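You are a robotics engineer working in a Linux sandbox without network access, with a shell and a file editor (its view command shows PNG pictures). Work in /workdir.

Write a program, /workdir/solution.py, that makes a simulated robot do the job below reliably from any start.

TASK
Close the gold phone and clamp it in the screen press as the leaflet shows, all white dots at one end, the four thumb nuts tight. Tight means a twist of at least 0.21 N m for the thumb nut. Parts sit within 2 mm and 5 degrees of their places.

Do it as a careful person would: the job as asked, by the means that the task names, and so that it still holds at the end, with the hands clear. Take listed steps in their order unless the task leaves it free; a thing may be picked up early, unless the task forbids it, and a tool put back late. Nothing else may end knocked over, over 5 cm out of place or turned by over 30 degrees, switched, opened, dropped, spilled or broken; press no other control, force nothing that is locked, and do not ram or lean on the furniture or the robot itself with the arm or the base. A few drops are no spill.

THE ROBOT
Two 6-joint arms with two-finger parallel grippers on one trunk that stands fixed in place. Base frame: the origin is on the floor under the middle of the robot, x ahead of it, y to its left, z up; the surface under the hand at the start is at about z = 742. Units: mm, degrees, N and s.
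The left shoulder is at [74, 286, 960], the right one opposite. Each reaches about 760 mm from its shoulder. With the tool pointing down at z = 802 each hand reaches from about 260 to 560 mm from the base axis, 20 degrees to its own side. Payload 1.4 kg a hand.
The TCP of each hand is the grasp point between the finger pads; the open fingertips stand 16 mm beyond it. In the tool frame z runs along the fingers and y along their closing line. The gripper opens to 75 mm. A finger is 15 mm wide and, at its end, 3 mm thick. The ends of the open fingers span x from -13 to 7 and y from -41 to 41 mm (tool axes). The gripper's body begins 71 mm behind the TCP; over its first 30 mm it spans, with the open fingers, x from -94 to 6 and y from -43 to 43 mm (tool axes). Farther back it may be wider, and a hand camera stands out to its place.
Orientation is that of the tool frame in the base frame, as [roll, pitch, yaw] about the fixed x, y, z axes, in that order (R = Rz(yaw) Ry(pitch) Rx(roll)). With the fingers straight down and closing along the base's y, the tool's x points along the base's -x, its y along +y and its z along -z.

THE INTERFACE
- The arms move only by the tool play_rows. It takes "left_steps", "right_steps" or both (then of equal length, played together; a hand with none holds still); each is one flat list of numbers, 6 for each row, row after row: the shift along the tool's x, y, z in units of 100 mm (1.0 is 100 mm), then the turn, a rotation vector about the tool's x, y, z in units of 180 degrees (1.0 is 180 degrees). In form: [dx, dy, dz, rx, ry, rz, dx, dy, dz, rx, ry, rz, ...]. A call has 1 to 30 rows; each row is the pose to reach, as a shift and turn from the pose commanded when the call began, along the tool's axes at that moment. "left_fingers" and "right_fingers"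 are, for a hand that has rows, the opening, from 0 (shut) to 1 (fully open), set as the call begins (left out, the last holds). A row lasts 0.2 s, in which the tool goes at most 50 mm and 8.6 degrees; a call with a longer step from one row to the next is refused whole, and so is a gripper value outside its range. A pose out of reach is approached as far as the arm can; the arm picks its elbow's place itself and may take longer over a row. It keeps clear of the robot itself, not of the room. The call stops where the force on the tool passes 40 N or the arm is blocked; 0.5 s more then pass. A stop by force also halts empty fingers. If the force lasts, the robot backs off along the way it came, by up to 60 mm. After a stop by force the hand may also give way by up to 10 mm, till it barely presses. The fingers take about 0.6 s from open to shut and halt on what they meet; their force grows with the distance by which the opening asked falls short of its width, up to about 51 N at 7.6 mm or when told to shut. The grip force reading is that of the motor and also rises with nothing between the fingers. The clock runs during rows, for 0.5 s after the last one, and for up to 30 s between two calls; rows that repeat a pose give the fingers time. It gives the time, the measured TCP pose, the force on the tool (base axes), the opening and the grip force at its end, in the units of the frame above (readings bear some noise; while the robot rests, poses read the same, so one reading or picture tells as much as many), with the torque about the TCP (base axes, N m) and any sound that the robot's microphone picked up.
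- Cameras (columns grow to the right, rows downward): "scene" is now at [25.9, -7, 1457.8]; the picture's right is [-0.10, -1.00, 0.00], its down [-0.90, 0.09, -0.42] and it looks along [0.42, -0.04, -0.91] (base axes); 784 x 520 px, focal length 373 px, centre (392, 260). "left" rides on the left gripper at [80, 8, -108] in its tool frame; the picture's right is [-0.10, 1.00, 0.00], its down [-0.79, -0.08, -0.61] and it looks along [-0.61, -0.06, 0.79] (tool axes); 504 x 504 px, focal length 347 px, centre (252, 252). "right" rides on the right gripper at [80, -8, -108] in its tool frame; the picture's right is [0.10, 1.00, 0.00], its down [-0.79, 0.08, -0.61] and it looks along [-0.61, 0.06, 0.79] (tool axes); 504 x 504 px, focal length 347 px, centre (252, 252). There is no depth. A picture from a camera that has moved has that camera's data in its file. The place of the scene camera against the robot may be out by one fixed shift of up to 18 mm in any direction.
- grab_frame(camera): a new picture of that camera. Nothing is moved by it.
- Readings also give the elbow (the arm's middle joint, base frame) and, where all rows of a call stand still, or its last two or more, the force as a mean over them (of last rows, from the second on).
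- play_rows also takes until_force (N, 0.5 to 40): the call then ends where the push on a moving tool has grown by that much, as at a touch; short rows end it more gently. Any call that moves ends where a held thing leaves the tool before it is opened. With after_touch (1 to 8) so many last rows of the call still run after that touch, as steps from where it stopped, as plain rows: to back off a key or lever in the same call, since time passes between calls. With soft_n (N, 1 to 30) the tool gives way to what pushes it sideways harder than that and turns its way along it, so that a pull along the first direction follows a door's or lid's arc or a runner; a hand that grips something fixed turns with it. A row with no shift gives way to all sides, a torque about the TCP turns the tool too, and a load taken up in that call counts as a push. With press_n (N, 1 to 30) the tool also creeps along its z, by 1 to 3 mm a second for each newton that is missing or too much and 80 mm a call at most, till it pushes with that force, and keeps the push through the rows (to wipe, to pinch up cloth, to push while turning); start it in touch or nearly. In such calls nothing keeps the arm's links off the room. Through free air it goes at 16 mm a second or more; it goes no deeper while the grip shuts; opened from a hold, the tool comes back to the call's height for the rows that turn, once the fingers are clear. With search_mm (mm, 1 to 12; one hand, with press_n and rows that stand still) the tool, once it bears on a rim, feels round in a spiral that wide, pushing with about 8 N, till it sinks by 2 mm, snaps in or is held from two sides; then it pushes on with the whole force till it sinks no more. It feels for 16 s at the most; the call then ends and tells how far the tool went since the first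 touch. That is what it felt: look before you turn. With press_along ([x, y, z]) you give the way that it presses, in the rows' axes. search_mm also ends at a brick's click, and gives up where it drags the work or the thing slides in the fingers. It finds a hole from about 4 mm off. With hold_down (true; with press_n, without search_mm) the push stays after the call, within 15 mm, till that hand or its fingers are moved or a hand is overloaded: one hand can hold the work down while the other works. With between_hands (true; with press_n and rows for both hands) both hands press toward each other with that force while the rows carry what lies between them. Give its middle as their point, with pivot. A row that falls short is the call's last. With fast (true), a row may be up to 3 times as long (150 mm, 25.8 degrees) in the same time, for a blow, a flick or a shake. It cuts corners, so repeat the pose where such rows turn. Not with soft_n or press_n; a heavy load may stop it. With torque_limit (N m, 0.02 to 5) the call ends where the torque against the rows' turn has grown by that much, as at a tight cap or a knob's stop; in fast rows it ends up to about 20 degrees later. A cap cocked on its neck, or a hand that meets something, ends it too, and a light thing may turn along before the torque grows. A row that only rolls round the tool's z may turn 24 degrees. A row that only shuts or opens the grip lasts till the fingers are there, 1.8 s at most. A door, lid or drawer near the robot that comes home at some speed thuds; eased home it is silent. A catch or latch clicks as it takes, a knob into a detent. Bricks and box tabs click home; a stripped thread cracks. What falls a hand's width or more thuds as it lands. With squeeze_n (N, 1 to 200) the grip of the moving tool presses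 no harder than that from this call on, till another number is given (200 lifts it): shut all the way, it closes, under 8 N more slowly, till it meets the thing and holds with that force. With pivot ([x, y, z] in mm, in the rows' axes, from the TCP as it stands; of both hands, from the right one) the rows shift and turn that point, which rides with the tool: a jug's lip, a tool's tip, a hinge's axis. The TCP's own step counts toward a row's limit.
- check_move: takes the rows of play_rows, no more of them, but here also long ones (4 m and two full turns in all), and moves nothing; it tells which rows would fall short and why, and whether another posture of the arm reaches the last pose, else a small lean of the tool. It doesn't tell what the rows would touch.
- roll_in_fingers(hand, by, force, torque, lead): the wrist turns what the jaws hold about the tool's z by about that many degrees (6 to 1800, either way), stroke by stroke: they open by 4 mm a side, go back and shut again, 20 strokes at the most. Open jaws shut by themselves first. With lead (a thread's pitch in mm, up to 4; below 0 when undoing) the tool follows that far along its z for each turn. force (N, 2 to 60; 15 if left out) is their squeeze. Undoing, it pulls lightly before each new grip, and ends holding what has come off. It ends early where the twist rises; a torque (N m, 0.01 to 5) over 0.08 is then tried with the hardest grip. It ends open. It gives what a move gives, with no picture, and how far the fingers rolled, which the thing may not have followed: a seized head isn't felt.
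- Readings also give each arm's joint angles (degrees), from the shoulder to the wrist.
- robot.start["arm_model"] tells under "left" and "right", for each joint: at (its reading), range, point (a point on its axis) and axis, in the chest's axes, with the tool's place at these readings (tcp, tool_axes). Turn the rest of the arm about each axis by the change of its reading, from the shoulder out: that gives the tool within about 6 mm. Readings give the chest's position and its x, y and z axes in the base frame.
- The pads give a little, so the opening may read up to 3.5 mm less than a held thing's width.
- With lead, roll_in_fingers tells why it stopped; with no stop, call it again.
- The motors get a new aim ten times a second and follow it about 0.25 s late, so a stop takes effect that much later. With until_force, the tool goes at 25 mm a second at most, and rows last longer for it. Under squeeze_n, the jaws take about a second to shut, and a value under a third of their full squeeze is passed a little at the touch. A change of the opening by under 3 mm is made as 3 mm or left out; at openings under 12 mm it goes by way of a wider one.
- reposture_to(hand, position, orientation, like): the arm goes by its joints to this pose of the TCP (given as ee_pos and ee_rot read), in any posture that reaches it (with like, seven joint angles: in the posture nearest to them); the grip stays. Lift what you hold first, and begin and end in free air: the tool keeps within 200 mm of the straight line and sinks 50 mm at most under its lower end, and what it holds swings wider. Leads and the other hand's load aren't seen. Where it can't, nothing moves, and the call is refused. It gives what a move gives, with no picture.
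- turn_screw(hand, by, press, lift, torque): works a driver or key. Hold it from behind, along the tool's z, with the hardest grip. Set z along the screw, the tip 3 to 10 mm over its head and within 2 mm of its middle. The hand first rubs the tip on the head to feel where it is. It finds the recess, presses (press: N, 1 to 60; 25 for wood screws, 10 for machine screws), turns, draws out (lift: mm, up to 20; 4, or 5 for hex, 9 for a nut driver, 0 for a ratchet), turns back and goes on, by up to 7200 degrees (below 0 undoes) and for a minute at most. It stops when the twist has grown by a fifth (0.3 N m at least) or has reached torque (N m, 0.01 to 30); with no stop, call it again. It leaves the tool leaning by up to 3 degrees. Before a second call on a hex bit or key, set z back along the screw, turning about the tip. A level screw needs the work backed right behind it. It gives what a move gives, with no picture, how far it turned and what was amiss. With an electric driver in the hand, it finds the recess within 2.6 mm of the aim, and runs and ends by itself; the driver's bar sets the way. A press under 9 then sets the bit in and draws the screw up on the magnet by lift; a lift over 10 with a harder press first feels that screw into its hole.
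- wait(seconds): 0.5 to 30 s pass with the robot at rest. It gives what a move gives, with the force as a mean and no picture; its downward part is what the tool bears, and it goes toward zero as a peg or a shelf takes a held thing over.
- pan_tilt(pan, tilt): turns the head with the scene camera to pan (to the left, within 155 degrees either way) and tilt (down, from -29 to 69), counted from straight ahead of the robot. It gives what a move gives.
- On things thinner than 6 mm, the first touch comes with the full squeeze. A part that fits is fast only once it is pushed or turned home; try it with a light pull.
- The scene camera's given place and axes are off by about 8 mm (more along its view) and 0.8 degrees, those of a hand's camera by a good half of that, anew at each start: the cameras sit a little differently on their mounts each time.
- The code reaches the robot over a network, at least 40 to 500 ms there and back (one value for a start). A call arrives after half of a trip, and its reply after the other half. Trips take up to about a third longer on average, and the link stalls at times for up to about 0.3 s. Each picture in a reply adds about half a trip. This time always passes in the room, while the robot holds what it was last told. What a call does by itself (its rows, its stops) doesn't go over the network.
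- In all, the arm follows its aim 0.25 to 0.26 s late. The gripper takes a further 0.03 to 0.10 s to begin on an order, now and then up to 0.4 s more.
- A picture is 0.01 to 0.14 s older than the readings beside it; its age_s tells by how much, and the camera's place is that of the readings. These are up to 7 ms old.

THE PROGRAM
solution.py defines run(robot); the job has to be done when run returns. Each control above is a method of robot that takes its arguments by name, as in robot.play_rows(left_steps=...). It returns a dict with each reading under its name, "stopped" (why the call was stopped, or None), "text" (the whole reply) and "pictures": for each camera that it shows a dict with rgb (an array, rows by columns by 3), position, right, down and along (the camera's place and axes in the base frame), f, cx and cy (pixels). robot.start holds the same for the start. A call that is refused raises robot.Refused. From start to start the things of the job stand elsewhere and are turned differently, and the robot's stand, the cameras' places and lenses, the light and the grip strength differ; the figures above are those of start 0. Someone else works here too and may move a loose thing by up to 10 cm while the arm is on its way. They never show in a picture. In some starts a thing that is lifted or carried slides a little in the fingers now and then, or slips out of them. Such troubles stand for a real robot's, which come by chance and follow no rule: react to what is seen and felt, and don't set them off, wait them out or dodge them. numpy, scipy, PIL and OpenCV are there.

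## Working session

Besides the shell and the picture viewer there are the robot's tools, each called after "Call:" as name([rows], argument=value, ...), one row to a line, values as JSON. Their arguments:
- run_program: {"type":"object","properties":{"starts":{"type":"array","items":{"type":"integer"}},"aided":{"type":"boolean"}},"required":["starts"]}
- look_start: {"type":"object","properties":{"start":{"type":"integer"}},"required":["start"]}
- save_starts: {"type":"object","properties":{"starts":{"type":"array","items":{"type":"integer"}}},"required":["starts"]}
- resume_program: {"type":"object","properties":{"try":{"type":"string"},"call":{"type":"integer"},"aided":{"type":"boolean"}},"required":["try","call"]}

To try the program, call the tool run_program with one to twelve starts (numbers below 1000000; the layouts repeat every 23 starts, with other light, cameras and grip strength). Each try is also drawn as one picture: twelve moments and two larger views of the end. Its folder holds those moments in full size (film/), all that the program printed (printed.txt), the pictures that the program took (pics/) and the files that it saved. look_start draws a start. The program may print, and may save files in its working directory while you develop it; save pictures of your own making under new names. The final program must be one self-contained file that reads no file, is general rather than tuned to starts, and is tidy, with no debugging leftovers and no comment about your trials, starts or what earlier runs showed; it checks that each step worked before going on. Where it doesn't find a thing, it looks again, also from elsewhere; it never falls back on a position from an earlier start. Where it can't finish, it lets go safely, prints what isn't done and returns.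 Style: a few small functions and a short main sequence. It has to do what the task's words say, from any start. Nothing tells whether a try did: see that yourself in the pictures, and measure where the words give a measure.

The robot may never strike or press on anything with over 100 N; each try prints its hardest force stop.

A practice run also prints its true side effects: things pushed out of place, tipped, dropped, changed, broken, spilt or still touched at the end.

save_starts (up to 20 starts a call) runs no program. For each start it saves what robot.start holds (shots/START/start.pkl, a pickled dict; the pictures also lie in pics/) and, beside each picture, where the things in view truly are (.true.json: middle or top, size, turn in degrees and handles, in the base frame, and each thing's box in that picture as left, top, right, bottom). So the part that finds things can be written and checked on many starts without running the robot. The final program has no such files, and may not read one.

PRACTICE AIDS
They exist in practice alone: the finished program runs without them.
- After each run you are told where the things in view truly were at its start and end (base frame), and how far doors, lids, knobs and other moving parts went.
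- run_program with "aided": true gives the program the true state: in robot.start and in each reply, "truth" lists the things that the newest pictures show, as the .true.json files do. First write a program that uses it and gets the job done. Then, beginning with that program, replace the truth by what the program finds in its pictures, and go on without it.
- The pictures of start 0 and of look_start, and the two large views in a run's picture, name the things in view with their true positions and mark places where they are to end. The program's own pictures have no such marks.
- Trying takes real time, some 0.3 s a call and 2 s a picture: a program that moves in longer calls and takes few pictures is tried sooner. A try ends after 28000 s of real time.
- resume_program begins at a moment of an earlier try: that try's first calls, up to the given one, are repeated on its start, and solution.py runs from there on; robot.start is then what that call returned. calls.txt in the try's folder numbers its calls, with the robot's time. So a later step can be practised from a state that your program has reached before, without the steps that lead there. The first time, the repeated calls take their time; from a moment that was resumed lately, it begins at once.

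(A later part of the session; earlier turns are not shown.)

```bash
cd /workdir && ls && wc -l s/*.py && cat s/a_geometry.py s/b_shapes.py
```

```text
G.json
ba.py
ba0.pkl
build.py
d2.py
dev.py
devhead.py
ed.py
fit.py
geo.py
mont.py
pics
resume.txt
runs
s
shots
solution.py
src
start0
sv.py
t1.py
t2.py
t3.py
t4.py
t5.py
t6.py
t7.py
t8.py
t9.py
tab.py
tr.py
x1.py
x2.py
x3.py
x4.py
  107 s/a_geometry.py
  112 s/b_shapes.py
   66 s/c_belief.py
  245 s/d_vision.py
  147 s/e_arm.py
   84 s/f_bench.py
  165 s/g_plan.py
   63 s/h_skills.py
  130 s/i_parts.py
  102 s/j_nuts.py
   44 s/z_main.py
 1265 total
"""Closes the gold phone and clamps it in the screen press.

Shape models are matched to the pictures. One Kalman filter holds the places of the parts and the errors of
the arms and cameras, so that every picture improves both. Units: mm, degrees, N and N m.
"""
import itertools

import cv2
import numpy as np
from numpy.linalg import inv, norm
from scipy import fft
from scipy.linalg import block_diag
from scipy.ndimage import gaussian_filter1d, maximum_filter1d
from scipy.spatial import ConvexHull
from scipy.spatial.transform import Rotation

X, Y, Z = 0, 1, 2
SURFACE = 742.0


class Trouble(Exception):
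    """A step did not work out."""


# ---------------------------------------------------------------- poses, singly or in stacks

def shift(x=0.0, y=0.0, z=0.0):
    place = np.stack(np.broadcast_arrays(x, y, z), -1)
    pose = np.zeros(place.shape[:-1] + (4, 4)) + np.eye(4)
    pose[..., :3, 3] = place
    return pose


def turn(axis, degrees):
    angle, i, j = np.radians(degrees), (axis + 1) % 3, (axis + 2) % 3
    pose = np.zeros(angle.shape + (4, 4)) + np.eye(4)
    pose[..., i, i] = pose[..., j, j] = np.cos(angle)
    pose[..., j, i], pose[..., i, j] = np.sin(angle), -np.sin(angle)
    return pose


def apply(pose, points):
    place = pose[:3, 3] if pose.ndim == 2 else pose[..., None, :3, 3]
    return np.asarray(points, float) @ pose[..., :3, :3].swapaxes(-1, -2) + place


def to_twist(pose):
    return np.r_[pose[:3, 3], np.degrees(Rotation.from_matrix(pose[:3, :3]).as_rotvec())]


def from_axes(axes, place):
    pose = shift(*place)
    pose[:3, :3] = axes
    return pose


def from_twist(twist):
    return from_axes(cv2.Rodrigues(np.radians(twist[3:]))[0], twist[:3])


def heading(pose):
    return np.degrees(np.arctan2(pose[1, 0], pose[0, 0]))


def tilt(pose):
    return np.degrees(np.arccos(min(1.0, pose[2, 2])))


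def levelled(pose, height):
    return shift(*pose[:2, 3], height) @ turn(Z, heading(pose))


def combinations(*choices):
    return np.array(list(itertools.product(*choices)), float).T


# ---------------------------------------------------------------- arm kinematics

SHOULDER = {"left": (60.0, 300.0, 960.0), "right": (60.0, -300.0, 960.0)}
CRANK, UPPER_ARM, FOREARM, WRIST, TOOL = 20.0, 264.0, 252.24, 74.0, (44.0, 0.0, 166.3)
AXES = (Z, Y, Y, Y, X, Z)
JOINT_LOW = np.array([-135.0, -80.0, 11.0, -70.0, -84.0, -115.0])
JOINT_HIGH = np.array([135.0, 112.0, 155.0, 98.0, 84.0, 115.0])


def link_steps(side, joints):
    """The steps from frame to frame: shoulder, six joints, tool."""
    offsets = ((0, 0, 0), (CRANK, 0, 0), (0, 0, UPPER_ARM), (0, 0, FOREARM), (0, 0, WRIST), (0, 0, 0))
    moving = [shift(*offsets[k]) @ turn(AXES[k], joints[..., k]) for k in range(6)]
    return [shift(*SHOULDER[side]), *moving, shift(*TOOL)]


def tool_pose(side, joints):
    return list(itertools.accumulate(link_steps(side, joints), np.matmul))[-1]


def joints_for(side, pose):
    """Joint angles for a tool pose; the elbow is straight where the arm is too short."""
    x, y, z = np.moveaxis(pose[..., :3, 3] - pose[..., :3, :3] @ TOOL - SHOULDER[side], -1, 0)
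    bearing = np.arctan2(y, x)
    hand = turn(Z, -np.degrees(bearing)) @ pose
    pitch = np.arctan2(hand[..., 0, 2], hand[..., 2, 2]) % (2 * np.pi)
    out, up = np.hypot(x, y) - CRANK - WRIST * np.sin(pitch), z - WRIST * np.cos(pitch)
    bend = np.arccos(np.clip((out ** 2 + up ** 2 - UPPER_ARM ** 2 - FOREARM ** 2) / (2 * UPPER_ARM * FOREARM), -1, 1))
    rise = np.arctan2(out, up) - np.arctan2(FOREARM * np.sin(bend), UPPER_ARM + FOREARM * np.cos(bend))
    swing, roll = -np.arcsin(np.clip(hand[..., 1, 2], -1, 1)), np.arctan2(hand[..., 1, 0], hand[..., 1, 1])
    return np.degrees(np.stack([bearing, rise, bend, pitch - rise - bend, swing, roll], -1))


# ---------------------------------------------------------------- shapes

class Solid:
    """A convex body of one colour. Upright faces are darker by `shade`; `trust` weighs its edges."""

    def __init__(self, corners, colour, shade=0.65, trust=1.0):
        self.corners, self.trust = np.array(corners, float), trust
        hull = ConvexHull(self.corners)
        self.planes, face = np.unique(hull.equations.round(6) + 0.0, axis=0, return_inverse=True)
        face, normals = face.ravel(), self.planes[:, :3]
        self.colours = np.outer(shade + (1 - shade) * np.abs(normals[:, 2]), colour)
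        self.edges = [(*self.corners[np.delete(hull.simplices[i], k)], normals[face[i]], normals[face[j]])
                      for i, near in enumerate(hull.neighbors) for k, j in enumerate(near) if face[i] < face[j]]

    def samples(self, spacing):
        """Rows of point, edge direction, the two face normals and weight."""
        printed = np.ptp(self.corners[:, 2]) < 0.25
        for a, b, one, other in self.edges:
            length = norm(b - a)
            if self.trust and length > 0.3 and not (printed and max(one[2], other[2]) < 0.9):
                count, weight = max(1, round(length / spacing)), self.trust * min(1, length / spacing)
                for k in range(count):
                    yield [*(a + (b - a) * (k + 0.5) / count), *((b - a) / length), *one, *other, weight]


class Shape:
    """Solids that move as one; the first is the main body."""

    def __init__(self, spacing, *solids):
        self.solids = solids
        self.samples = np.array([row for solid in solids for row in solid.samples(spacing)]).reshape(-1, 13)
        self.half, self.face = solids[0].corners.max(0)[:2], solids[0].corners[:, 2].max()


def prism(outline, low, high, colour, **look):
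    return Solid([(x, y, z) for x, y in outline for z in (low, high)], colour, **look)


def box(x0, x1, y0, y1):
    return np.array([(x0, y0), (x1, y0), (x1, y1), (x0, y1)], float)


def disc(x, y, radius, step=30):
    angle = np.radians(np.arange(0, 360, step))
    return np.stack([x + radius * np.cos(angle), y + radius * np.sin(angle)], 1)


def rounded(length, width, radius):
    angle = np.radians([90 * corner + 30 * k for corner in range(4) for k in range(4)])
    middles = np.repeat(CORNERS, 4, 0) * (np.array([length, width]) / 2 - radius)
    return middles + radius * np.stack([np.cos(angle), np.sin(angle)], 1)


def rim(outer, inner, low, high, colour, **look):
    return [prism([outer[k - 1], outer[k], inner[k], inner[k - 1]], low, high, colour, **look)
            for k in range(len(outer))]


def corner_guides(middle, half, leg, thick, low, high):
    x, y = half
    legs = box(x, x + thick, y - leg, y + thick), box(x - leg, x, y, y + thick)
    return [prism(one * corner + middle, low, high, BLACK, shade=0.9) for corner in CORNERS for one in legs]


def finger(side):
    tip = [(x, y, 16) for x in (7, -5) for y in (0, 2)]
    knee = [(6.5, 0, -11), (6.5, 7.3, -11), (-25, 0.8, -11), (-25, 7, -11)]
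    root = [(6.5, 3, -61), (6.5, 24, -61), (6.5, 24, -52), (-70, 3, -45), (-70, 24, -45), (-70, 3, -61)]
    return Shape(1.5, Solid(np.array(tip + knee) * (1, side, 1), CHARCOAL, shade=1),
                 Solid(np.array(knee + root) * (1, side, 1), CHARCOAL, shade=1, trust=0.3))


BLACK, CHARCOAL, WHITE, STEEL = (30, 30, 30), (45, 45, 45), (220, 218, 210), (170, 170, 170)
CORNERS = np.array([(1, 1), (-1, 1), (-1, -1), (1, -1)])
STUDS, STUD_TOP, GUIDE_TOP = CORNERS * (72.0, 45.0), 55.0, 24.0
BOARD_POCKET, BATTERY_POCKET = (-39.0, -3.0), (20.0, 0.0)
SHAPES = {
    "mat": Shape(10, prism(box(-175, 175, -277.5, 277.5), -2, 0, (105, 105, 105), shade=0.8, trust=0.3),
                 prism(box(-205, 440, -308, 295), -30, -2, WHITE, trust=0)),
    "base": Shape(3, prism(rounded(179.7, 121.5, 7.4), 3, 16, (165, 55, 50)),
                  prism(disc(-79, 0, 7.4), 16, 16.2, WHITE),
                  *corner_guides((0, 0), (62.9, 29.8), 16, 3.4, 16, GUIDE_TOP),
                  *[prism(disc(*stud, 4), 16, 36, (140, 90, 85), shade=0.8, trust=0) for stud in STUDS],
                  *[prism(disc(*stud, 4), 36, STUD_TOP, STEEL, shade=0.8, trust=0.6) for stud in STUDS]),
    "plate": Shape(3, prism(box(-84, 84, -56, 56), 0, 5, (190, 190, 195), shade=0.55),
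                   prism(disc(0, 0, 14), 12, 27, CHARCOAL),
                   *[prism(disc(*stud, 5), 5, 5.1, CHARCOAL) for stud in STUDS]),
    "pad": Shape(2.5, prism(rounded(123.8, 57.7, 6.4), 0, 5, (235, 95, 45), shade=0.75)),
    "screen": Shape(2.5, prism(rounded(123.8, 57.7, 6.4), 1.2, 3, (42, 42, 42), shade=0.9, trust=0.6),
                    prism(disc(-56, 18, 3.3), 3, 3.1, WHITE, trust=3),
                    prism(box(-57, -55.1, -5.6, 5.6), 3, 3.1, (150, 150, 150), trust=2)),
    "phone": Shape(2.5, prism(rounded(123.5, 57.5, 7), 1, 1.1, (150, 125, 85), trust=0),
                   *rim(rounded(124, 58, 7), rounded(120.4, 54.4, 5.2), 1.2, 6.4, (200, 170, 115), shade=0.42, trust=0.6),
                   prism(rounded(116, 49.7, 3), 1.1, 1.3, (85, 85, 87), trust=0.3),
                   prism(disc(-52, 22, 3), 1.3, 1.5, WHITE),
                   *corner_guides(BOARD_POCKET, (15.5, 18.5), 7, 1.6, 1.3, 2.2),
                   *corner_guides(BATTERY_POCKET, (34.6, 17.5), 10, 1.6, 1.3, 2.2)),
    "battery": Shape(2, prism(box(-33.8, 33.8, -16.9, 16.9), 0.7, 4, (175, 175, 178)),
                     prism(box(21, 29.7, -14.8, 14.8), 4, 4.1, (60, 120, 205)),
                     prism(box(-33.8, -29, -16.9, 16.9), 4, 4.1, (205, 135, 55))),
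    "nut": Shape(1.5, prism(disc(0, 0, 13.9, 15), 5, 15, (170, 130, 55), shade=0.6),
                 prism(disc(0, 0, 4.3), 15, 15.1, (30, 22, 10), trust=0.7)),
    "board": Shape(1.5, prism(box(-14.6, 14.6, -17.8, 17.8), 0, 2.2, (35, 85, 50)),
                   prism(box(-12.9, 5.2, -16.3, 16.3), 2.2, 4, (140, 140, 138)),
                   prism(box(8.3, 13.8, -7.1, 7.1), 2.2, 2.7, (200, 110, 45))),
}
SYMMETRY = {"pad": 180, "plate": 180, "nut": 8}
FINGERS = {side: finger(side) for side in (1, -1)}
PALM = Shape(1, prism(box(-94, 9, -90, 90), -100, -55, CHARCOAL, trust=0))
DECK = Shape(1, prism(box(-200, 178, -455, 455), 870, 895, CHARCOAL, trust=0))
```

```bash
cd /workdir && cat s/c_belief.py s/d_vision.py
```

```text
# ---------------------------------------------------------------- belief

class Node:
    """A frame that hangs on a parent frame; `error` is what the pictures have taught about it."""

    def __init__(self, belief, parent, local, sigma, shape=None, kind="robot"):
        self.belief, self.shape, self.kind = belief, shape, kind
        self.rows = slice(len(belief.cov), len(belief.cov) + 6)
        belief.nodes.append(self)
        belief.cov = np.pad(belief.cov, (0, 6))
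        self.seen = self.match = 0.0
        self.hang(parent, local, sigma)

    @property
    def pose(self):
        own = self.local @ self.error
        return self.parent.pose @ own if self.parent else own

    def hang(self, parent, local, sigma):
        self.parent, self.local, self.error = parent, local, np.eye(4)
        self.forget(1.0, sigma)

    def hand_over(self, parent, sigma):
        self.hang(parent, inv(parent.pose) @ self.pose, sigma)

    def forget(self, share, sigma):
        """Lets a share of what was learnt fade back to zero, give or take `sigma`."""
        kept = np.sqrt(1 - share)
        self.error = from_twist(kept * to_twist(self.error))
        self.belief.cov[self.rows] *= kept
        self.belief.cov[:, self.rows] *= kept
        self.doubt(np.sqrt(share) * np.array(sigma))

    def doubt(self, sigma):
        self.belief.cov[self.rows, self.rows] += np.diag(np.square(sigma))

    def jacobian(self, frame):
        """How all errors move this node, as a twist in `frame`."""
        result, back, node = np.zeros((6, len(self.belief.cov))), inv(frame), self
        while node:
            pose = back @ node.pose
            result[:, node.rows] = np.kron(np.eye(2), pose[:3, :3])
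            result[:3, node.rows][:, 3:] = np.radians(np.cross(pose[:3, 3], pose[:3, :3].T).T)
            node = node.parent
        return result


class Belief:
    """All frames and the joint covariance of their errors."""

    def __init__(self):
        self.nodes, self.cov = [], np.zeros((0, 0))

    def save(self):
        return self.cov.copy(), [(node.parent, node.local, node.error) for node in self.nodes]

    def restore(self, saved):
        self.cov = saved[0].copy()
        for node, state in zip(self.nodes, saved[1]):
            node.parent, node.local, node.error = state

    def nudge(self, change):
        for node in self.nodes:
            node.error = node.error @ from_twist(change[node.rows])


# ---------------------------------------------------------------- matching shapes to a picture

CHANNELS = np.float32([[0.3, 0.5, 0.2], [1.0, -1.0, 0.0], [0.5, 0.5, -1.0]])
WIDE = ((4, 16), (2, 6), (1, 4), (1, 3))
NEAR = ((2, 9), (1, 4), (1, 3))
FINE = ((1, 6), (1, 3))
SHINY = ("plate", "screen", "nut")
GOOD_MATCH = 0.45


class View:
    """A picture, in brightness and two colour differences, and the node of its camera."""

    def __init__(self, picture, camera):
        rgb = picture["rgb"].astype(np.float32)
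        self.camera, self.focal = camera, picture["f"]
        self.centre, self.size = np.array([picture["cx"], picture["cy"]]) - 0.5, np.array(rgb.shape[1::-1])
        self.rgb = rgb  #DEV
        some = rgb[::6, ::6].reshape(-1, 3) + 1
        tint = some / some.mean(1, keepdims=True)
        grey = np.median(tint[np.ptp(tint, axis=1) <= max(0.35, np.ptp(tint, axis=1).min())], 0)
        image = rgb / grey @ CHANNELS.T
        self.levels = {step: cv2.GaussianBlur(image, (0, 0), blur) for step, blur in ((1, 0.6), (2, 1.6), (4, 3.4))}

    def project(self, points):
        local = apply(inv(self.camera.pose), points)
        return local[..., :2] / np.maximum(local[..., 2:], 1e-3) * self.focal + self.centre, local[..., 2]

    def inside(self, pixels, border=0):
        return ((pixels > border) & (pixels < self.size - 1 - border)).all(-1)

    def sample(self, pixels, step=1):
        u, v = np.moveaxis(np.clip(pixels, -1e4, 1e4).astype(np.float32), -1, 0)
        return cv2.remap(self.levels[step], u, v, cv2.INTER_LINEAR, borderMode=cv2.BORDER_REPLICATE)

    def cast(self, things, pixels):
        """Colour, depth and index of the thing that each pixel should show."""
        rays = np.c_[(pixels.reshape(-1, 2) - self.centre) / self.focal, np.ones(pixels.size // 2)]
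        u, v = rays[:, 0].copy(), rays[:, 1].copy()
        colour, depth, owner = np.full(rays.shape, 150.0), np.full(len(rays), np.inf), np.full(len(rays), -1)
        camera = self.camera.pose
        for index, thing in enumerate(things):
            eye = inv(thing.pose) @ camera
            back = inv(eye)
            for solid in thing.shape.solids:
                corners = apply(back, solid.corners)
                at = corners[:, :2] / np.maximum(corners[:, 2:], 1e-3)
                low, high = (at.min(0), at.max(0)) if corners[:, 2].min() > 1 else ((-9, -9), (9, 9))
                near = np.flatnonzero((u >= low[0]) & (u <= high[0]) & (v >= low[1]) & (v <= high[1]))
                if not len(near) or corners[:, 2].max() < 1:
                    continue
                slope = rays[near] @ (solid.planes[:, :3] @ eye[:3, :3]).T + 1e-12
                reach = -(solid.planes @ eye[:, 3]) / slope
                entry = np.where(slope < 0, reach, -np.inf)
                first = entry.max(1)
                hit = (first < np.where(slope > 0, reach, np.inf).min(1)) & (first > 0) & (first < depth[near])
                near = near[hit]
                colour[near], depth[near], owner[near] = solid.colours[entry[hit].argmax(1)], first[hit], index
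        shape = pixels.shape[:-1]
        return (colour @ CHANNELS.T).reshape(*shape, 3), depth.reshape(shape), owner.reshape(shape)


class Edges:
    """The edge points that a view should show, and how well the picture matches at offsets across each."""

    def __init__(self, view, things, wanted, step, reach):
        self.step, self.offsets = step, np.arange(-2 * reach, 2 * reach + 1) * step / 2
        self.gather(view, wanted)
        self.keep(view.inside(self.pixels, 3 * step) & (self.depth > 20))
        self.keep(view.cast(things, self.pixels)[1] > self.depth - 0.3)
        self.expect(view, things, wanted)
        if len(self.owner):
            self.compare(view, reach)

    def keep(self, mask):
        for name in ("owner", "shiny", "weight", "pixels", "depth", "normal", "jacobian"):
            setattr(self, name, getattr(self, name)[mask])

    def gather(self, view, wanted):
        columns = [self.outline(view, thing) for thing in wanted]
        self.owner = np.repeat(np.arange(len(wanted)), [len(column[0]) for column in columns])
        self.shiny = np.array([thing.kind in SHINY for thing in wanted])[self.owner]
        *plain, blocks = zip(*columns)
        self.pixels, self.depth, self.normal, self.weight = map(np.concatenate, plain)
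        self.jacobian = block_diag(*blocks)

    def outline(self, view, thing):
        """Pixel, depth, normal, weight and shift per twist for a thing's silhouette and sharp edges."""
        pose, rows = inv(view.camera.pose) @ thing.pose, thing.shape.samples
        sight = inv(pose)[:3, 3] - rows[:, :3]
        one, other = (sight * rows[:, 6:9]).sum(1) > 0, (sight * rows[:, 9:12]).sum(1) > 0
        rows = rows[(one != other) | (one & ((rows[:, 6:9] * rows[:, 9:12]).sum(1) < 0.5))][::self.step]
        local, direction = apply(pose, rows[:, :3]), rows[:, 3:6] @ pose[:3, :3].T
        depth = np.maximum(local[:, 2:], 1)
        flat = local[:, :2] / depth
        along = direction[:, :2] - flat * direction[:, 2:]
        length = norm(along, axis=1) + 1e-9
        normal = along[:, ::-1] * (1, -1) / length[:, None]
        pull = np.c_[normal, -(flat * normal).sum(1)] * view.focal / depth @ pose[:3, :3]
        weight = rows[:, 12] * np.minimum(1, length * np.minimum(1, view.focal / depth[:, 0]))
        jacobian = np.c_[pull, np.radians(np.cross(rows[:, :3], pull))]
        return flat * view.focal + view.centre, depth[:, 0], normal, weight, jacobian

    def expect(self, view, things, wanted):
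        across = np.arange(-9.5, 10) * self.step / 2
        colour, _, owner = view.cast(things, self.pixels[:, None] + across[:, None] * self.normal[:, None])
        slope = np.diff(colour, axis=1)
        contrast = norm(slope[:, 9], axis=1)
        masks = [index for index, thing in enumerate(things) if thing.kind == "robot" and thing not in wanted]
        good = (contrast > 12) & ~np.isin(owner, masks).any(1)
        self.weight = self.weight * np.minimum(1, contrast / 70) ** 2
        self.keep(good)
        self.pattern = gaussian_filter1d(slope[good], 2.2, axis=1, mode="constant")[:, 3:-3]

    def compare(self, view, reach):
        """Correlates with the pattern; on shiny things also with reversed brightness, at colour edges by hue alone."""
        across = np.arange(-2 * reach - 6.5, 2 * reach + 7) * self.step / 2
        line = self.pixels[:, None] + across[:, None] * self.normal[:, None]
        along = (self.normal[:, ::-1] * (1, -1))[:, None] * self.step
        slope = np.diff(sum(view.sample(line + k * along, self.step) for k in (-1.3, 0, 1.3)) / 3, axis=1)
        window = np.exp(-0.5 * (np.arange(-6, 7) / 4.0) ** 2)
        slide = np.lib.stride_tricks.sliding_window_view
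        cross = np.einsum("nsck,nkc->nsc", slide(slope, 13, axis=1), self.pattern * window[:, None])
        own, seen = (window @ self.pattern ** 2)[:, None], slide(slope ** 2, 13, axis=1) @ window

        def correlation(weights):
            size = np.abs(weights)
            return cross @ weights / np.sqrt((own @ size + 4) * ((seen + 0.06 * own) @ size + 4))

        self.score = np.max([correlation((1, 1, 1)), 0.8 * correlation((-1, 1, 1)) * self.shiny[:, None],
                             0.9 * correlation((0, 1, 1)) * (own @ (0, 1, 1) > 250)], 0)

    def rough(self, prior):
        """The offsets, within a few sigma of the prior, that lay the most edges on good matches."""
        rng = np.random.default_rng(0)
        pick = rng.permutation(len(self.owner))[:350]
        modes, sizes, _ = np.linalg.svd(self.jacobian @ np.linalg.cholesky(prior), full_matrices=False)
        modes = (modes * sizes)[:, :10]
        count = modes.shape[1]
        mean, spread = np.zeros(count), np.eye(count)
        for width in (9, 7, 5, 5, 3, 1):
            table = np.pad(maximum_filter1d(np.clip(self.score[pick], 0, 1) ** 3, width, axis=1), ((0, 0), (1, 1)))
            tries = np.vstack([mean, rng.multivariate_normal(mean, spread, 1200)])
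            cell = np.clip((tries @ modes[pick].T - self.offsets[0]) * 2 / self.step + 1.5, 0, table.shape[1] - 1)
            gain = table[np.arange(len(pick)), cell.astype(int)] @ self.weight[pick] / self.weight[pick].sum()
            best = tries[np.argsort(0.003 * (tries ** 2).sum(1) - gain)[:50]]
            mean, spread = best[:4].mean(0), np.cov(best.T) + 1e-5 * np.eye(count)
        return modes @ best[0]

    def nearest(self, expected, width):
        """Offset and quality of the best match near the expected offset of each edge."""
        score, rows = self.score, np.arange(len(self.score))
        peak = (score[:, 1:-1] >= score[:, :-2]) & (score[:, 1:-1] > score[:, 2:])
        distance = (self.offsets[1:-1] - expected[:, None]) / width
        k = (np.clip(score[:, 1:-1], 0, 1) ** 2 * peak / (1 + distance ** 2)).argmax(1) + 1
        a, b, c = score[rows, k - 1], score[rows, k], score[rows, k + 1]
        fraction = np.clip(0.5 * (a - c) / np.minimum(a - 2 * b + c, -1e-9), -0.5, 0.5)
        return self.offsets[k] + fraction * self.step / 2, np.clip((b - 0.4) / 0.35, 0, 1) * peak[rows, k - 1]

    def fit(self, prior, moved, expected, weight):
        """Robust least squares. Gives the gain, the pull on the prior and how well each edge matches."""
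        for width in np.array([2.0, 1.4, 1.0, 0.7, 0.7]) * self.step:
            offset, quality = self.nearest(expected, 1.5 * width)
            trust = weight * quality / (1 + ((offset - expected) / width) ** 2) ** 2 / self.step ** 2
            information = self.jacobian.T @ (self.jacobian * trust[:, None])
            damping = inv(np.eye(len(prior)) + information @ prior)
            pull = damping @ (self.jacobian.T @ (trust * offset) + information @ moved)
            expected = self.jacobian @ (prior @ pull - moved)
        return damping @ information, pull, quality * (np.abs(offset - expected) < 1.3 * self.step)


def align(view, things, wanted, schedule):
    """Updates the belief so that the edges of `wanted` fit the picture, and notes how well each one does."""
    belief = view.camera.belief
    total, counted, learnt = np.zeros(len(belief.cov)), np.ones(len(wanted)), 0.0
    jitter = np.diag(np.tile(np.square([0.15, 0.15, 0.3, 0.3, 0.3, 0.15]), len(wanted)))
    for thing in wanted:
        thing.seen = thing.match = 0.0
    for step, reach in schedule:
        edges = Edges(view, things, wanted, step, reach)
        if len(edges.owner) < 10:
            continue
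        relative = np.vstack([thing.jacobian(thing.pose) - view.camera.jacobian(thing.pose) for thing in wanted])
        lever = belief.cov @ relative.T
        prior = relative @ lever + jitter
        expected = edges.rough(prior) if (step, reach) == schedule[0] else np.zeros(len(edges.owner))
        gain, pull, good = edges.fit(prior, relative @ total, expected, edges.weight * counted[edges.owner])
        belief.nudge(lever @ pull - total)
        total, learnt = lever @ pull, lever @ gain @ lever.T
        for index, thing in enumerate(wanted):
            weight = edges.weight * (edges.owner == index)
            thing.seen, thing.match = weight.sum(), weight @ good / (weight.sum() + 1e-9)
            counted[index] = step > 1 or (thing.match > 0.3 and thing.seen > 5)
    belief.cov = belief.cov - learnt
    belief.cov = (belief.cov + belief.cov.T) / 2


# ---------------------------------------------------------------- finding shapes in a picture

def features(image):
    """Colour slopes and hue, scaled so that faint and strong ones count almost alike."""
    image = cv2.GaussianBlur(np.float32(image), (0, 0), 0.9)
    slopes = np.dstack([cv2.Sobel(image, -1, 1, 0), cv2.Sobel(image, -1, 0, 1)])
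    hue = image[..., 1:] / (image[..., :1] + 20)
    return (slopes / np.sqrt((slopes ** 2).sum(2, keepdims=True) + 40 ** 2),
            hue / np.sqrt((hue ** 2).sum(2, keepdims=True) + 0.25 ** 2))


def ground_pixels(view, middle, cells, cell):
    span = np.arange(-cells, cells + 1) * cell
    return view.project(middle + np.dstack([*np.meshgrid(span, span), np.zeros((len(span), len(span)))]))[0]


def likely_poses(view, thing, ground, others, radius, count):
    """Likeness and pose where the picture, seen from above, looks most like a thing, within `radius` of it."""
    start, shape, first = thing.pose[:3, 3], thing.shape, heading(thing.pose) - SYMMETRY.get(thing.kind, 0) / 2
    cell = max(1.0, norm(shape.half) / 45, radius / 220)
    middle, small, large = start + (0, 0, shape.face), int(norm(shape.half) / cell) + 5, int(radius / cell)
    pixels, patch = ground_pixels(view, middle, large + small, cell), ground_pixels(view, middle, small, cell)
    free = view.inside(pixels, 2) & (view.cast(others, pixels)[2] < 0)
    free = cv2.erode(np.float32(free), np.ones((3, 3)))[..., None]
    slopes, hue = features(view.sample(pixels))
    size = [fft.next_fast_len(len(pixels), True)] * 2
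    spectrum = fft.rfft2(np.dstack([slopes, hue, (hue ** 2).sum(2), np.ones_like(free)]) * free, size, (0, 1))
    peaks = []
    for angle in first + np.arange(0, SYMMETRY.get(thing.kind, 360), 4 if small > 30 else 8):
        thing.local = inv(thing.parent.pose) @ shift(*start) @ turn(Z, angle)
        colour, _, owner = view.cast([thing, *ground], patch)
        slopes, hue = features(colour)
        body = np.float32(owner == 0)
        slopes *= cv2.dilate(body, np.ones((5, 5)))[..., None]
        body = 0.3 * body[..., None] / (body.sum() + 1)
        kernel = np.dstack([slopes / ((slopes ** 2).sum() + 1), 2 * hue * body, -body, -(hue ** 2 * body).sum(2)])
        product = (spectrum * fft.rfft2(kernel, size, (0, 1)).conj()).sum(2)
        score = np.float32(fft.irfft2(product, size)[:2 * large + 1, :2 * large + 1])
        y, x = np.nonzero(score == cv2.dilate(score, np.ones((9, 9))))
        peaks += [(score[y[k], x[k]], x[k] - large, y[k] - large, angle) for k in np.argsort(-score[y, x])[:count]]
    found = []
    for likeness, x, y, angle in sorted(peaks, reverse=True):
        pose = shift(cell * x, cell * y) @ shift(*start) @ turn(Z, angle)
        if len(found) < count and all(norm(to_twist(inv(other) @ pose)) > 15 for _, other in found):
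            found.append((likeness, pose))
    return found
```

```bash
cd /workdir && cat s/e_arm.py s/f_bench.py
```

```text
# ---------------------------------------------------------------- arms

FRICTION = np.array([0.28, 1.0, 0.6, 0.7, 0.62, 0.5])
JOINT_SIGMAS = (1.0, 1.5, 2.0, 3.5, 3.5, 3.5)
SLACK = (0.6, 0.6, 0.6, 0.15, 0.15, 0.15)
PARKED = {"left": (35.0, -16.0, 104.0, 92.0, 0.0, 0.0), "right": (30.0, -35.0, 111.0, 96.0, 0.0, 0.0)}
STIFFNESS = np.array([24.4, 24.4, 24.4, 3.0, 3.0, 3.0])
IDLE = FRICTION * 0.3
ROUGHNESS = (0.12, 0.1, 0.2, 0.1, 0.06, 0.03)
HEED = np.array([1, 1, 0.5, 0.4, 0.4, 0.8])
FULL_OPENING = 75.0


def camera_pose(picture):
    u, _, v = np.linalg.svd(np.stack([picture["right"], picture["down"], picture["along"]], 1))
    return from_axes(u @ v, picture["position"])


class Arm:
    """One arm: its readings, its learnt errors and its basic moves."""

    def __init__(self, robot, side, room):
        self.robot, self.side, self.links = robot, side, []
        joint_sigmas = [(0.3, 0.3, 0.3, *(0.1 + sigma * np.eye(3)[axis])) for axis, sigma in zip(AXES, JOINT_SIGMAS)]
        for sigma in ((6, 6, 6, 0.7, 0.7, 0.7), *joint_sigmas, SLACK):
            self.links.append(Node(room.belief, (self.links or [room])[-1], np.eye(4), sigma))
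        self.tool = self.links[-1]
        self.tool.shape = PALM
        self.fingers = [Node(room.belief, self.tool, np.eye(4), (0.1, 0.15, 0.1, 0.1, 0.1, 0.1), FINGERS[way])
                        for way in (1, -1)]
        self.read(robot.start)
        mount = inv(self.measured) @ camera_pose(robot.start["pictures"][side])
        self.camera = Node(room.belief, self.tool, mount, (3, 3, 5, 0.4, 0.4, 0.4))
        self.command, self.pictured, self.weight = self.measured, self.joints, 0.0

    def read(self, reply):
        axes = Rotation.from_euler("xyz", reply[self.side + "_ee_rot"], degrees=True).as_matrix()
        self.measured = from_axes(axes, reply[self.side + "_ee_pos"])
        self.joints = joints_for(self.side, self.measured)
        self.opening = reply[self.side + "_gripper_width"]
        self.twist = reply[self.side + "_torque"][2]
        for link, step in zip(self.links, link_steps(self.side, self.joints)):
            link.local = step
        for node, way in zip(self.fingers, (1, -1)):
            node.local = shift(y=way * self.opening / 2)

    @property
    def aim(self):
        return joints_for(self.side, self.command)

    def frames(self, joints):
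        """Where the links truly are at these joint readings."""
        steps = [step @ link.error for step, link in zip(link_steps(self.side, joints), self.links)]
        return list(itertools.accumulate(steps, np.matmul))

    def solve(self, poses, rounds=6):
        """The joint readings at which the tool is truly at these poses."""
        offsets = np.array([to_twist(link.error)[3 + axis] for link, axis in zip(self.links[1:], AXES)])
        nominal = poses
        for _ in range(rounds):
            joints = joints_for(self.side, nominal)
            nominal = tool_pose(self.side, joints) @ inv(self.frames(joints - offsets)[-1]) @ poses
        return joints_for(self.side, nominal) - offsets

    def play(self, path, **options):
        """Plays joint angles as rows. Tells why it stopped early, if it did."""
        poses = tool_pose(self.side, np.clip(path, JOINT_LOW - (2, 2, 6, 2, 2, 2), JOINT_HIGH + 2))
        for first in range(0, len(poses), 30):
            part = poses[first:first + 30]
            rows = np.array([to_twist(step) for step in inv(self.command) @ part]) / np.repeat((100, 180), 3)
            reply = self.robot.play_rows(**{self.side + "_steps": rows.ravel().tolist()}, **options)
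            self.read(reply)
            self.command = part[-1]
            if reply["stopped"] or "out of reach" in reply["text"]:
                self.command = self.measured
                return reply["stopped"] or "out of reach"
        return None

    def spaced(self, waypoints, pace, swing=7.5):
        """Fills in joint angles so that the tool goes at most `pace` mm and `swing` degrees a row."""
        path = []
        for a, b in zip(waypoints, waypoints[1:]):
            poses = tool_pose(self.side, np.linspace(a, b, 5))
            steps = 4 * np.array([to_twist(step) for step in inv(poses[:-1]) @ poses[1:]])
            count = int(max(norm(steps[:, :3], axis=1).max() / pace, norm(steps[:, 3:], axis=1).max() / swing)) + 1
            path += list(np.linspace(a, b, count + 1)[1:])

    def follow(self, waypoints, pace=35.0, swing=7.5, **options):
        """Moves through joint angles, aiming ahead of each joint by most of what its friction holds it back."""
        path = self.spaced([self.joints, *waypoints], pace, swing)
        ahead = path + self.sag() + 0.7 * FRICTION * np.clip(np.diff([self.joints, *path], axis=0) / 0.1, -1, 1)
        fast = swing > 8
        rows = self.spaced([self.aim, *ahead], *((140, 25.5) if fast else (48, 8.4)))
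        stop = self.play([self.aim, *rows] if "squeeze_n" in options else rows, fast=fast, **options)
        if stop and "torque" not in stop:
            raise Trouble(f"the {self.side} arm was stopped: {stop}")
        return not stop

    def miss(self, pose):
        """Shift and turn, in the room's axes, from where the tool truly is to a pose."""
        tool = self.tool.pose
        return np.r_[pose[:3, 3] - tool[:3, 3], to_twist(pose @ inv(tool))[3:]]

    def lever(self):
        """The tool's shift and turn for a degree of each joint."""
        return 10 * np.array([self.miss(pose) for pose in self.frames(self.joints + 0.1 * np.eye(6))[-1]]).T

    def sag(self):
        """How far the aim has to lead the joints to bear the weight in the hand."""
        return self.weight * self.lever()[2] / STIFFNESS

    def ease(self, joints):
        stop = self.play(joints + np.outer((0.55, 0.2, 0), self.aim - joints))
        if stop:
            raise Trouble(f"the {self.side} arm was stopped: {stop}")

    def correction(self, miss):
        """Joint changes that make up for a miss with as few joints as will do, since each one sticks and slips."""
        used = combinations(*[(0, 1)] * 6).T
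        levers, wanted = self.lever() * HEED[:, None] * used[:, None], (miss * HEED)[:, None]
        changes = np.linalg.solve(levers.swapaxes(1, 2) @ levers + 0.2 * np.eye(6), levers.swapaxes(1, 2) @ wanted)
        cost = ((levers @ changes - wanted) ** 2 + 0.2 * changes ** 2).sum((1, 2)) + used @ ROUGHNESS
        return changes[cost.argmin(), :, 0]

    def steer(self, pose, tolerance, tries=12):
        """Goes straight to a pose and corrects the aim until the readings agree. Tells whether they do."""
        if norm(self.miss(pose)) > 7:
            self.follow([self.solve(pose)], pace=5)
        for _ in range(tries):
            miss = self.miss(pose)
            dev_log("    steer", miss)  #DEV
            if norm(miss * HEED) < tolerance:
                return True
            change, lag = self.correction(np.clip(miss, -4, 4)), self.aim - self.joints - self.sag()
            way = np.sign(change.round(6))
            lag = np.where(way, way * np.maximum(way * lag, 0.6 * FRICTION) + 0.8 * change, np.clip(lag, -IDLE, IDLE))
            self.ease(self.joints + self.sag() + np.clip(lag, -FRICTION - 1.2, FRICTION + 1.2))
        return False

    def fingers_to(self, opening, squeeze=200.0):
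        return {self.side + "_fingers": min(1.0, opening / FULL_OPENING), "squeeze_n": squeeze}

    def grip(self, opening, squeeze=200.0):
        self.play([self.aim], **self.fingers_to(opening, squeeze))


# ---------------------------------------------------------------- the bench as the robot knows it

KINDS = ("base", "plate", "pad", "pad", "screen", "phone", "battery", "nut", "nut", "nut", "nut", "board")
RAIL_HEIGHT = 7.0
LYING = (4, 4, 0.1, 0.1, 0.1, 5)
PERCHED = (4, 4, 1.5, 2.5, 2.5, 5)
LEAST_MERIT = {"nut": 1.15, "battery": 1.05, "board": 0.85, "phone": 0.75}


class Bench:
    """The robot, the mat and the parts, and the ways to look at them."""

    def __init__(self, robot):
        self.robot, self.belief = robot, Belief()
        self.room = Node(self.belief, None, np.eye(4), np.zeros(6), DECK)
        self.arms = [Arm(robot, side, self.room) for side in SHOULDER]
        self.head = Node(self.belief, self.room, np.eye(4), np.zeros(6))
        self.mat, *self.parts = [Node(self.belief, self.room, shift(z=-SURFACE), np.zeros(6), SHAPES[kind], kind)
                                 for kind in ("mat", *KINDS)]
        self.base, self.plate = self.parts[:2]
        self.place = Node(self.belief, self.room, np.eye(4), np.zeros(6))

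    def loose(self, kind):
        return [part for part in self.parts if part.kind == kind and part.parent is self.room]

    def scenery(self):
        hands = [node for arm in self.arms for node in (arm.tool, *arm.fingers)]
        return [self.mat, self.room, *hands, *[part for part in self.parts if part.pose[2, 3] > 0]]

    def picture(self, arm):
        travelled = norm((arm.joints - arm.pictured) * (1, 1, 0.5, 0.5, 0.5, 0.3))
        arm.tool.forget(min(1.0, 0.1 + travelled / 40), SLACK)
        arm.pictured = arm.joints
        return View(self.robot.grab_frame(camera=arm.side)["pictures"][arm.side], arm.camera)

    def track(self, view, schedule):
        things = self.scenery()
        wanted = [thing for thing in things if thing.kind != "robot" or thing.parent is view.camera.parent]
        align(view, things, wanted, schedule)
        dev_view(self, view)  #DEV

    def look(self, arm, schedule=NEAR):
        view = self.picture(arm)
        self.track(view, schedule)
        return view

    def overview(self, pan, down):
        self.robot.pan_tilt(pan=pan, tilt=down)
        self.robot.wait(seconds=0.5)
        picture = self.robot.grab_frame(camera="scene")["pictures"]["scene"]
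        self.head.hang(self.room, camera_pose(picture), (12, 12, 15, 0.6, 0.6, 0.6))
        return View(picture, self.head)

    def lay(self, part, pose):
        """Takes a part to lie at a pose: flat if that is all on the mat, else roughly so."""
        corners = apply(inv(self.mat.pose) @ pose, np.c_[CORNERS * part.shape.half, np.zeros(4)])
        flat = part is self.mat or (np.abs(corners) < (*(self.mat.shape.half + 3), 1)).all()
        part.hang(self.room, pose, LYING if flat else PERCHED)

    def on_bench(self, pose):
        x, y, _ = apply(inv(self.mat.pose), pose[:3, 3])
        return abs(x) < 210 and -320 < y < 290

    def find(self, view, part, around, radius):
        """Seeks a part in a view, near a point at the height of its foot. Tells whether it is there."""
        before = self.belief.save()
        ground = [self.mat] if part is not self.mat else []
        others = [thing for thing in self.scenery() if thing not in (part, self.mat) and thing.parent is not part]
        part.hang(self.room, shift(*around) @ turn(Z, heading(part.pose)), LYING)
        guesses = [(likeness, pose) for likeness, pose in likely_poses(view, part, ground, others, radius, 12)
                   if (self.on_bench(pose) if ground else pose[:2, 0] @ pose[:2, 3] > 0)]
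        best, chosen = LEAST_MERIT.get(part.kind, 0.9), before
        for likeness, pose in guesses[:3]:
            if likeness > 0.7 * guesses[0][0]:
                self.lay(part, pose)
                align(view, self.scenery(), [part], NEAR if view.camera is not self.head or not ground else FINE)
                dev_log("find", part.kind, pose[:3, 3], heading(pose), part.match, part.seen, likeness)  #DEV
                if part.match + likeness > best and part.seen > 15:
                    best, chosen = part.match + likeness, self.belief.save()
                self.belief.restore(before)
        self.belief.restore(chosen)
        return chosen is not before
```

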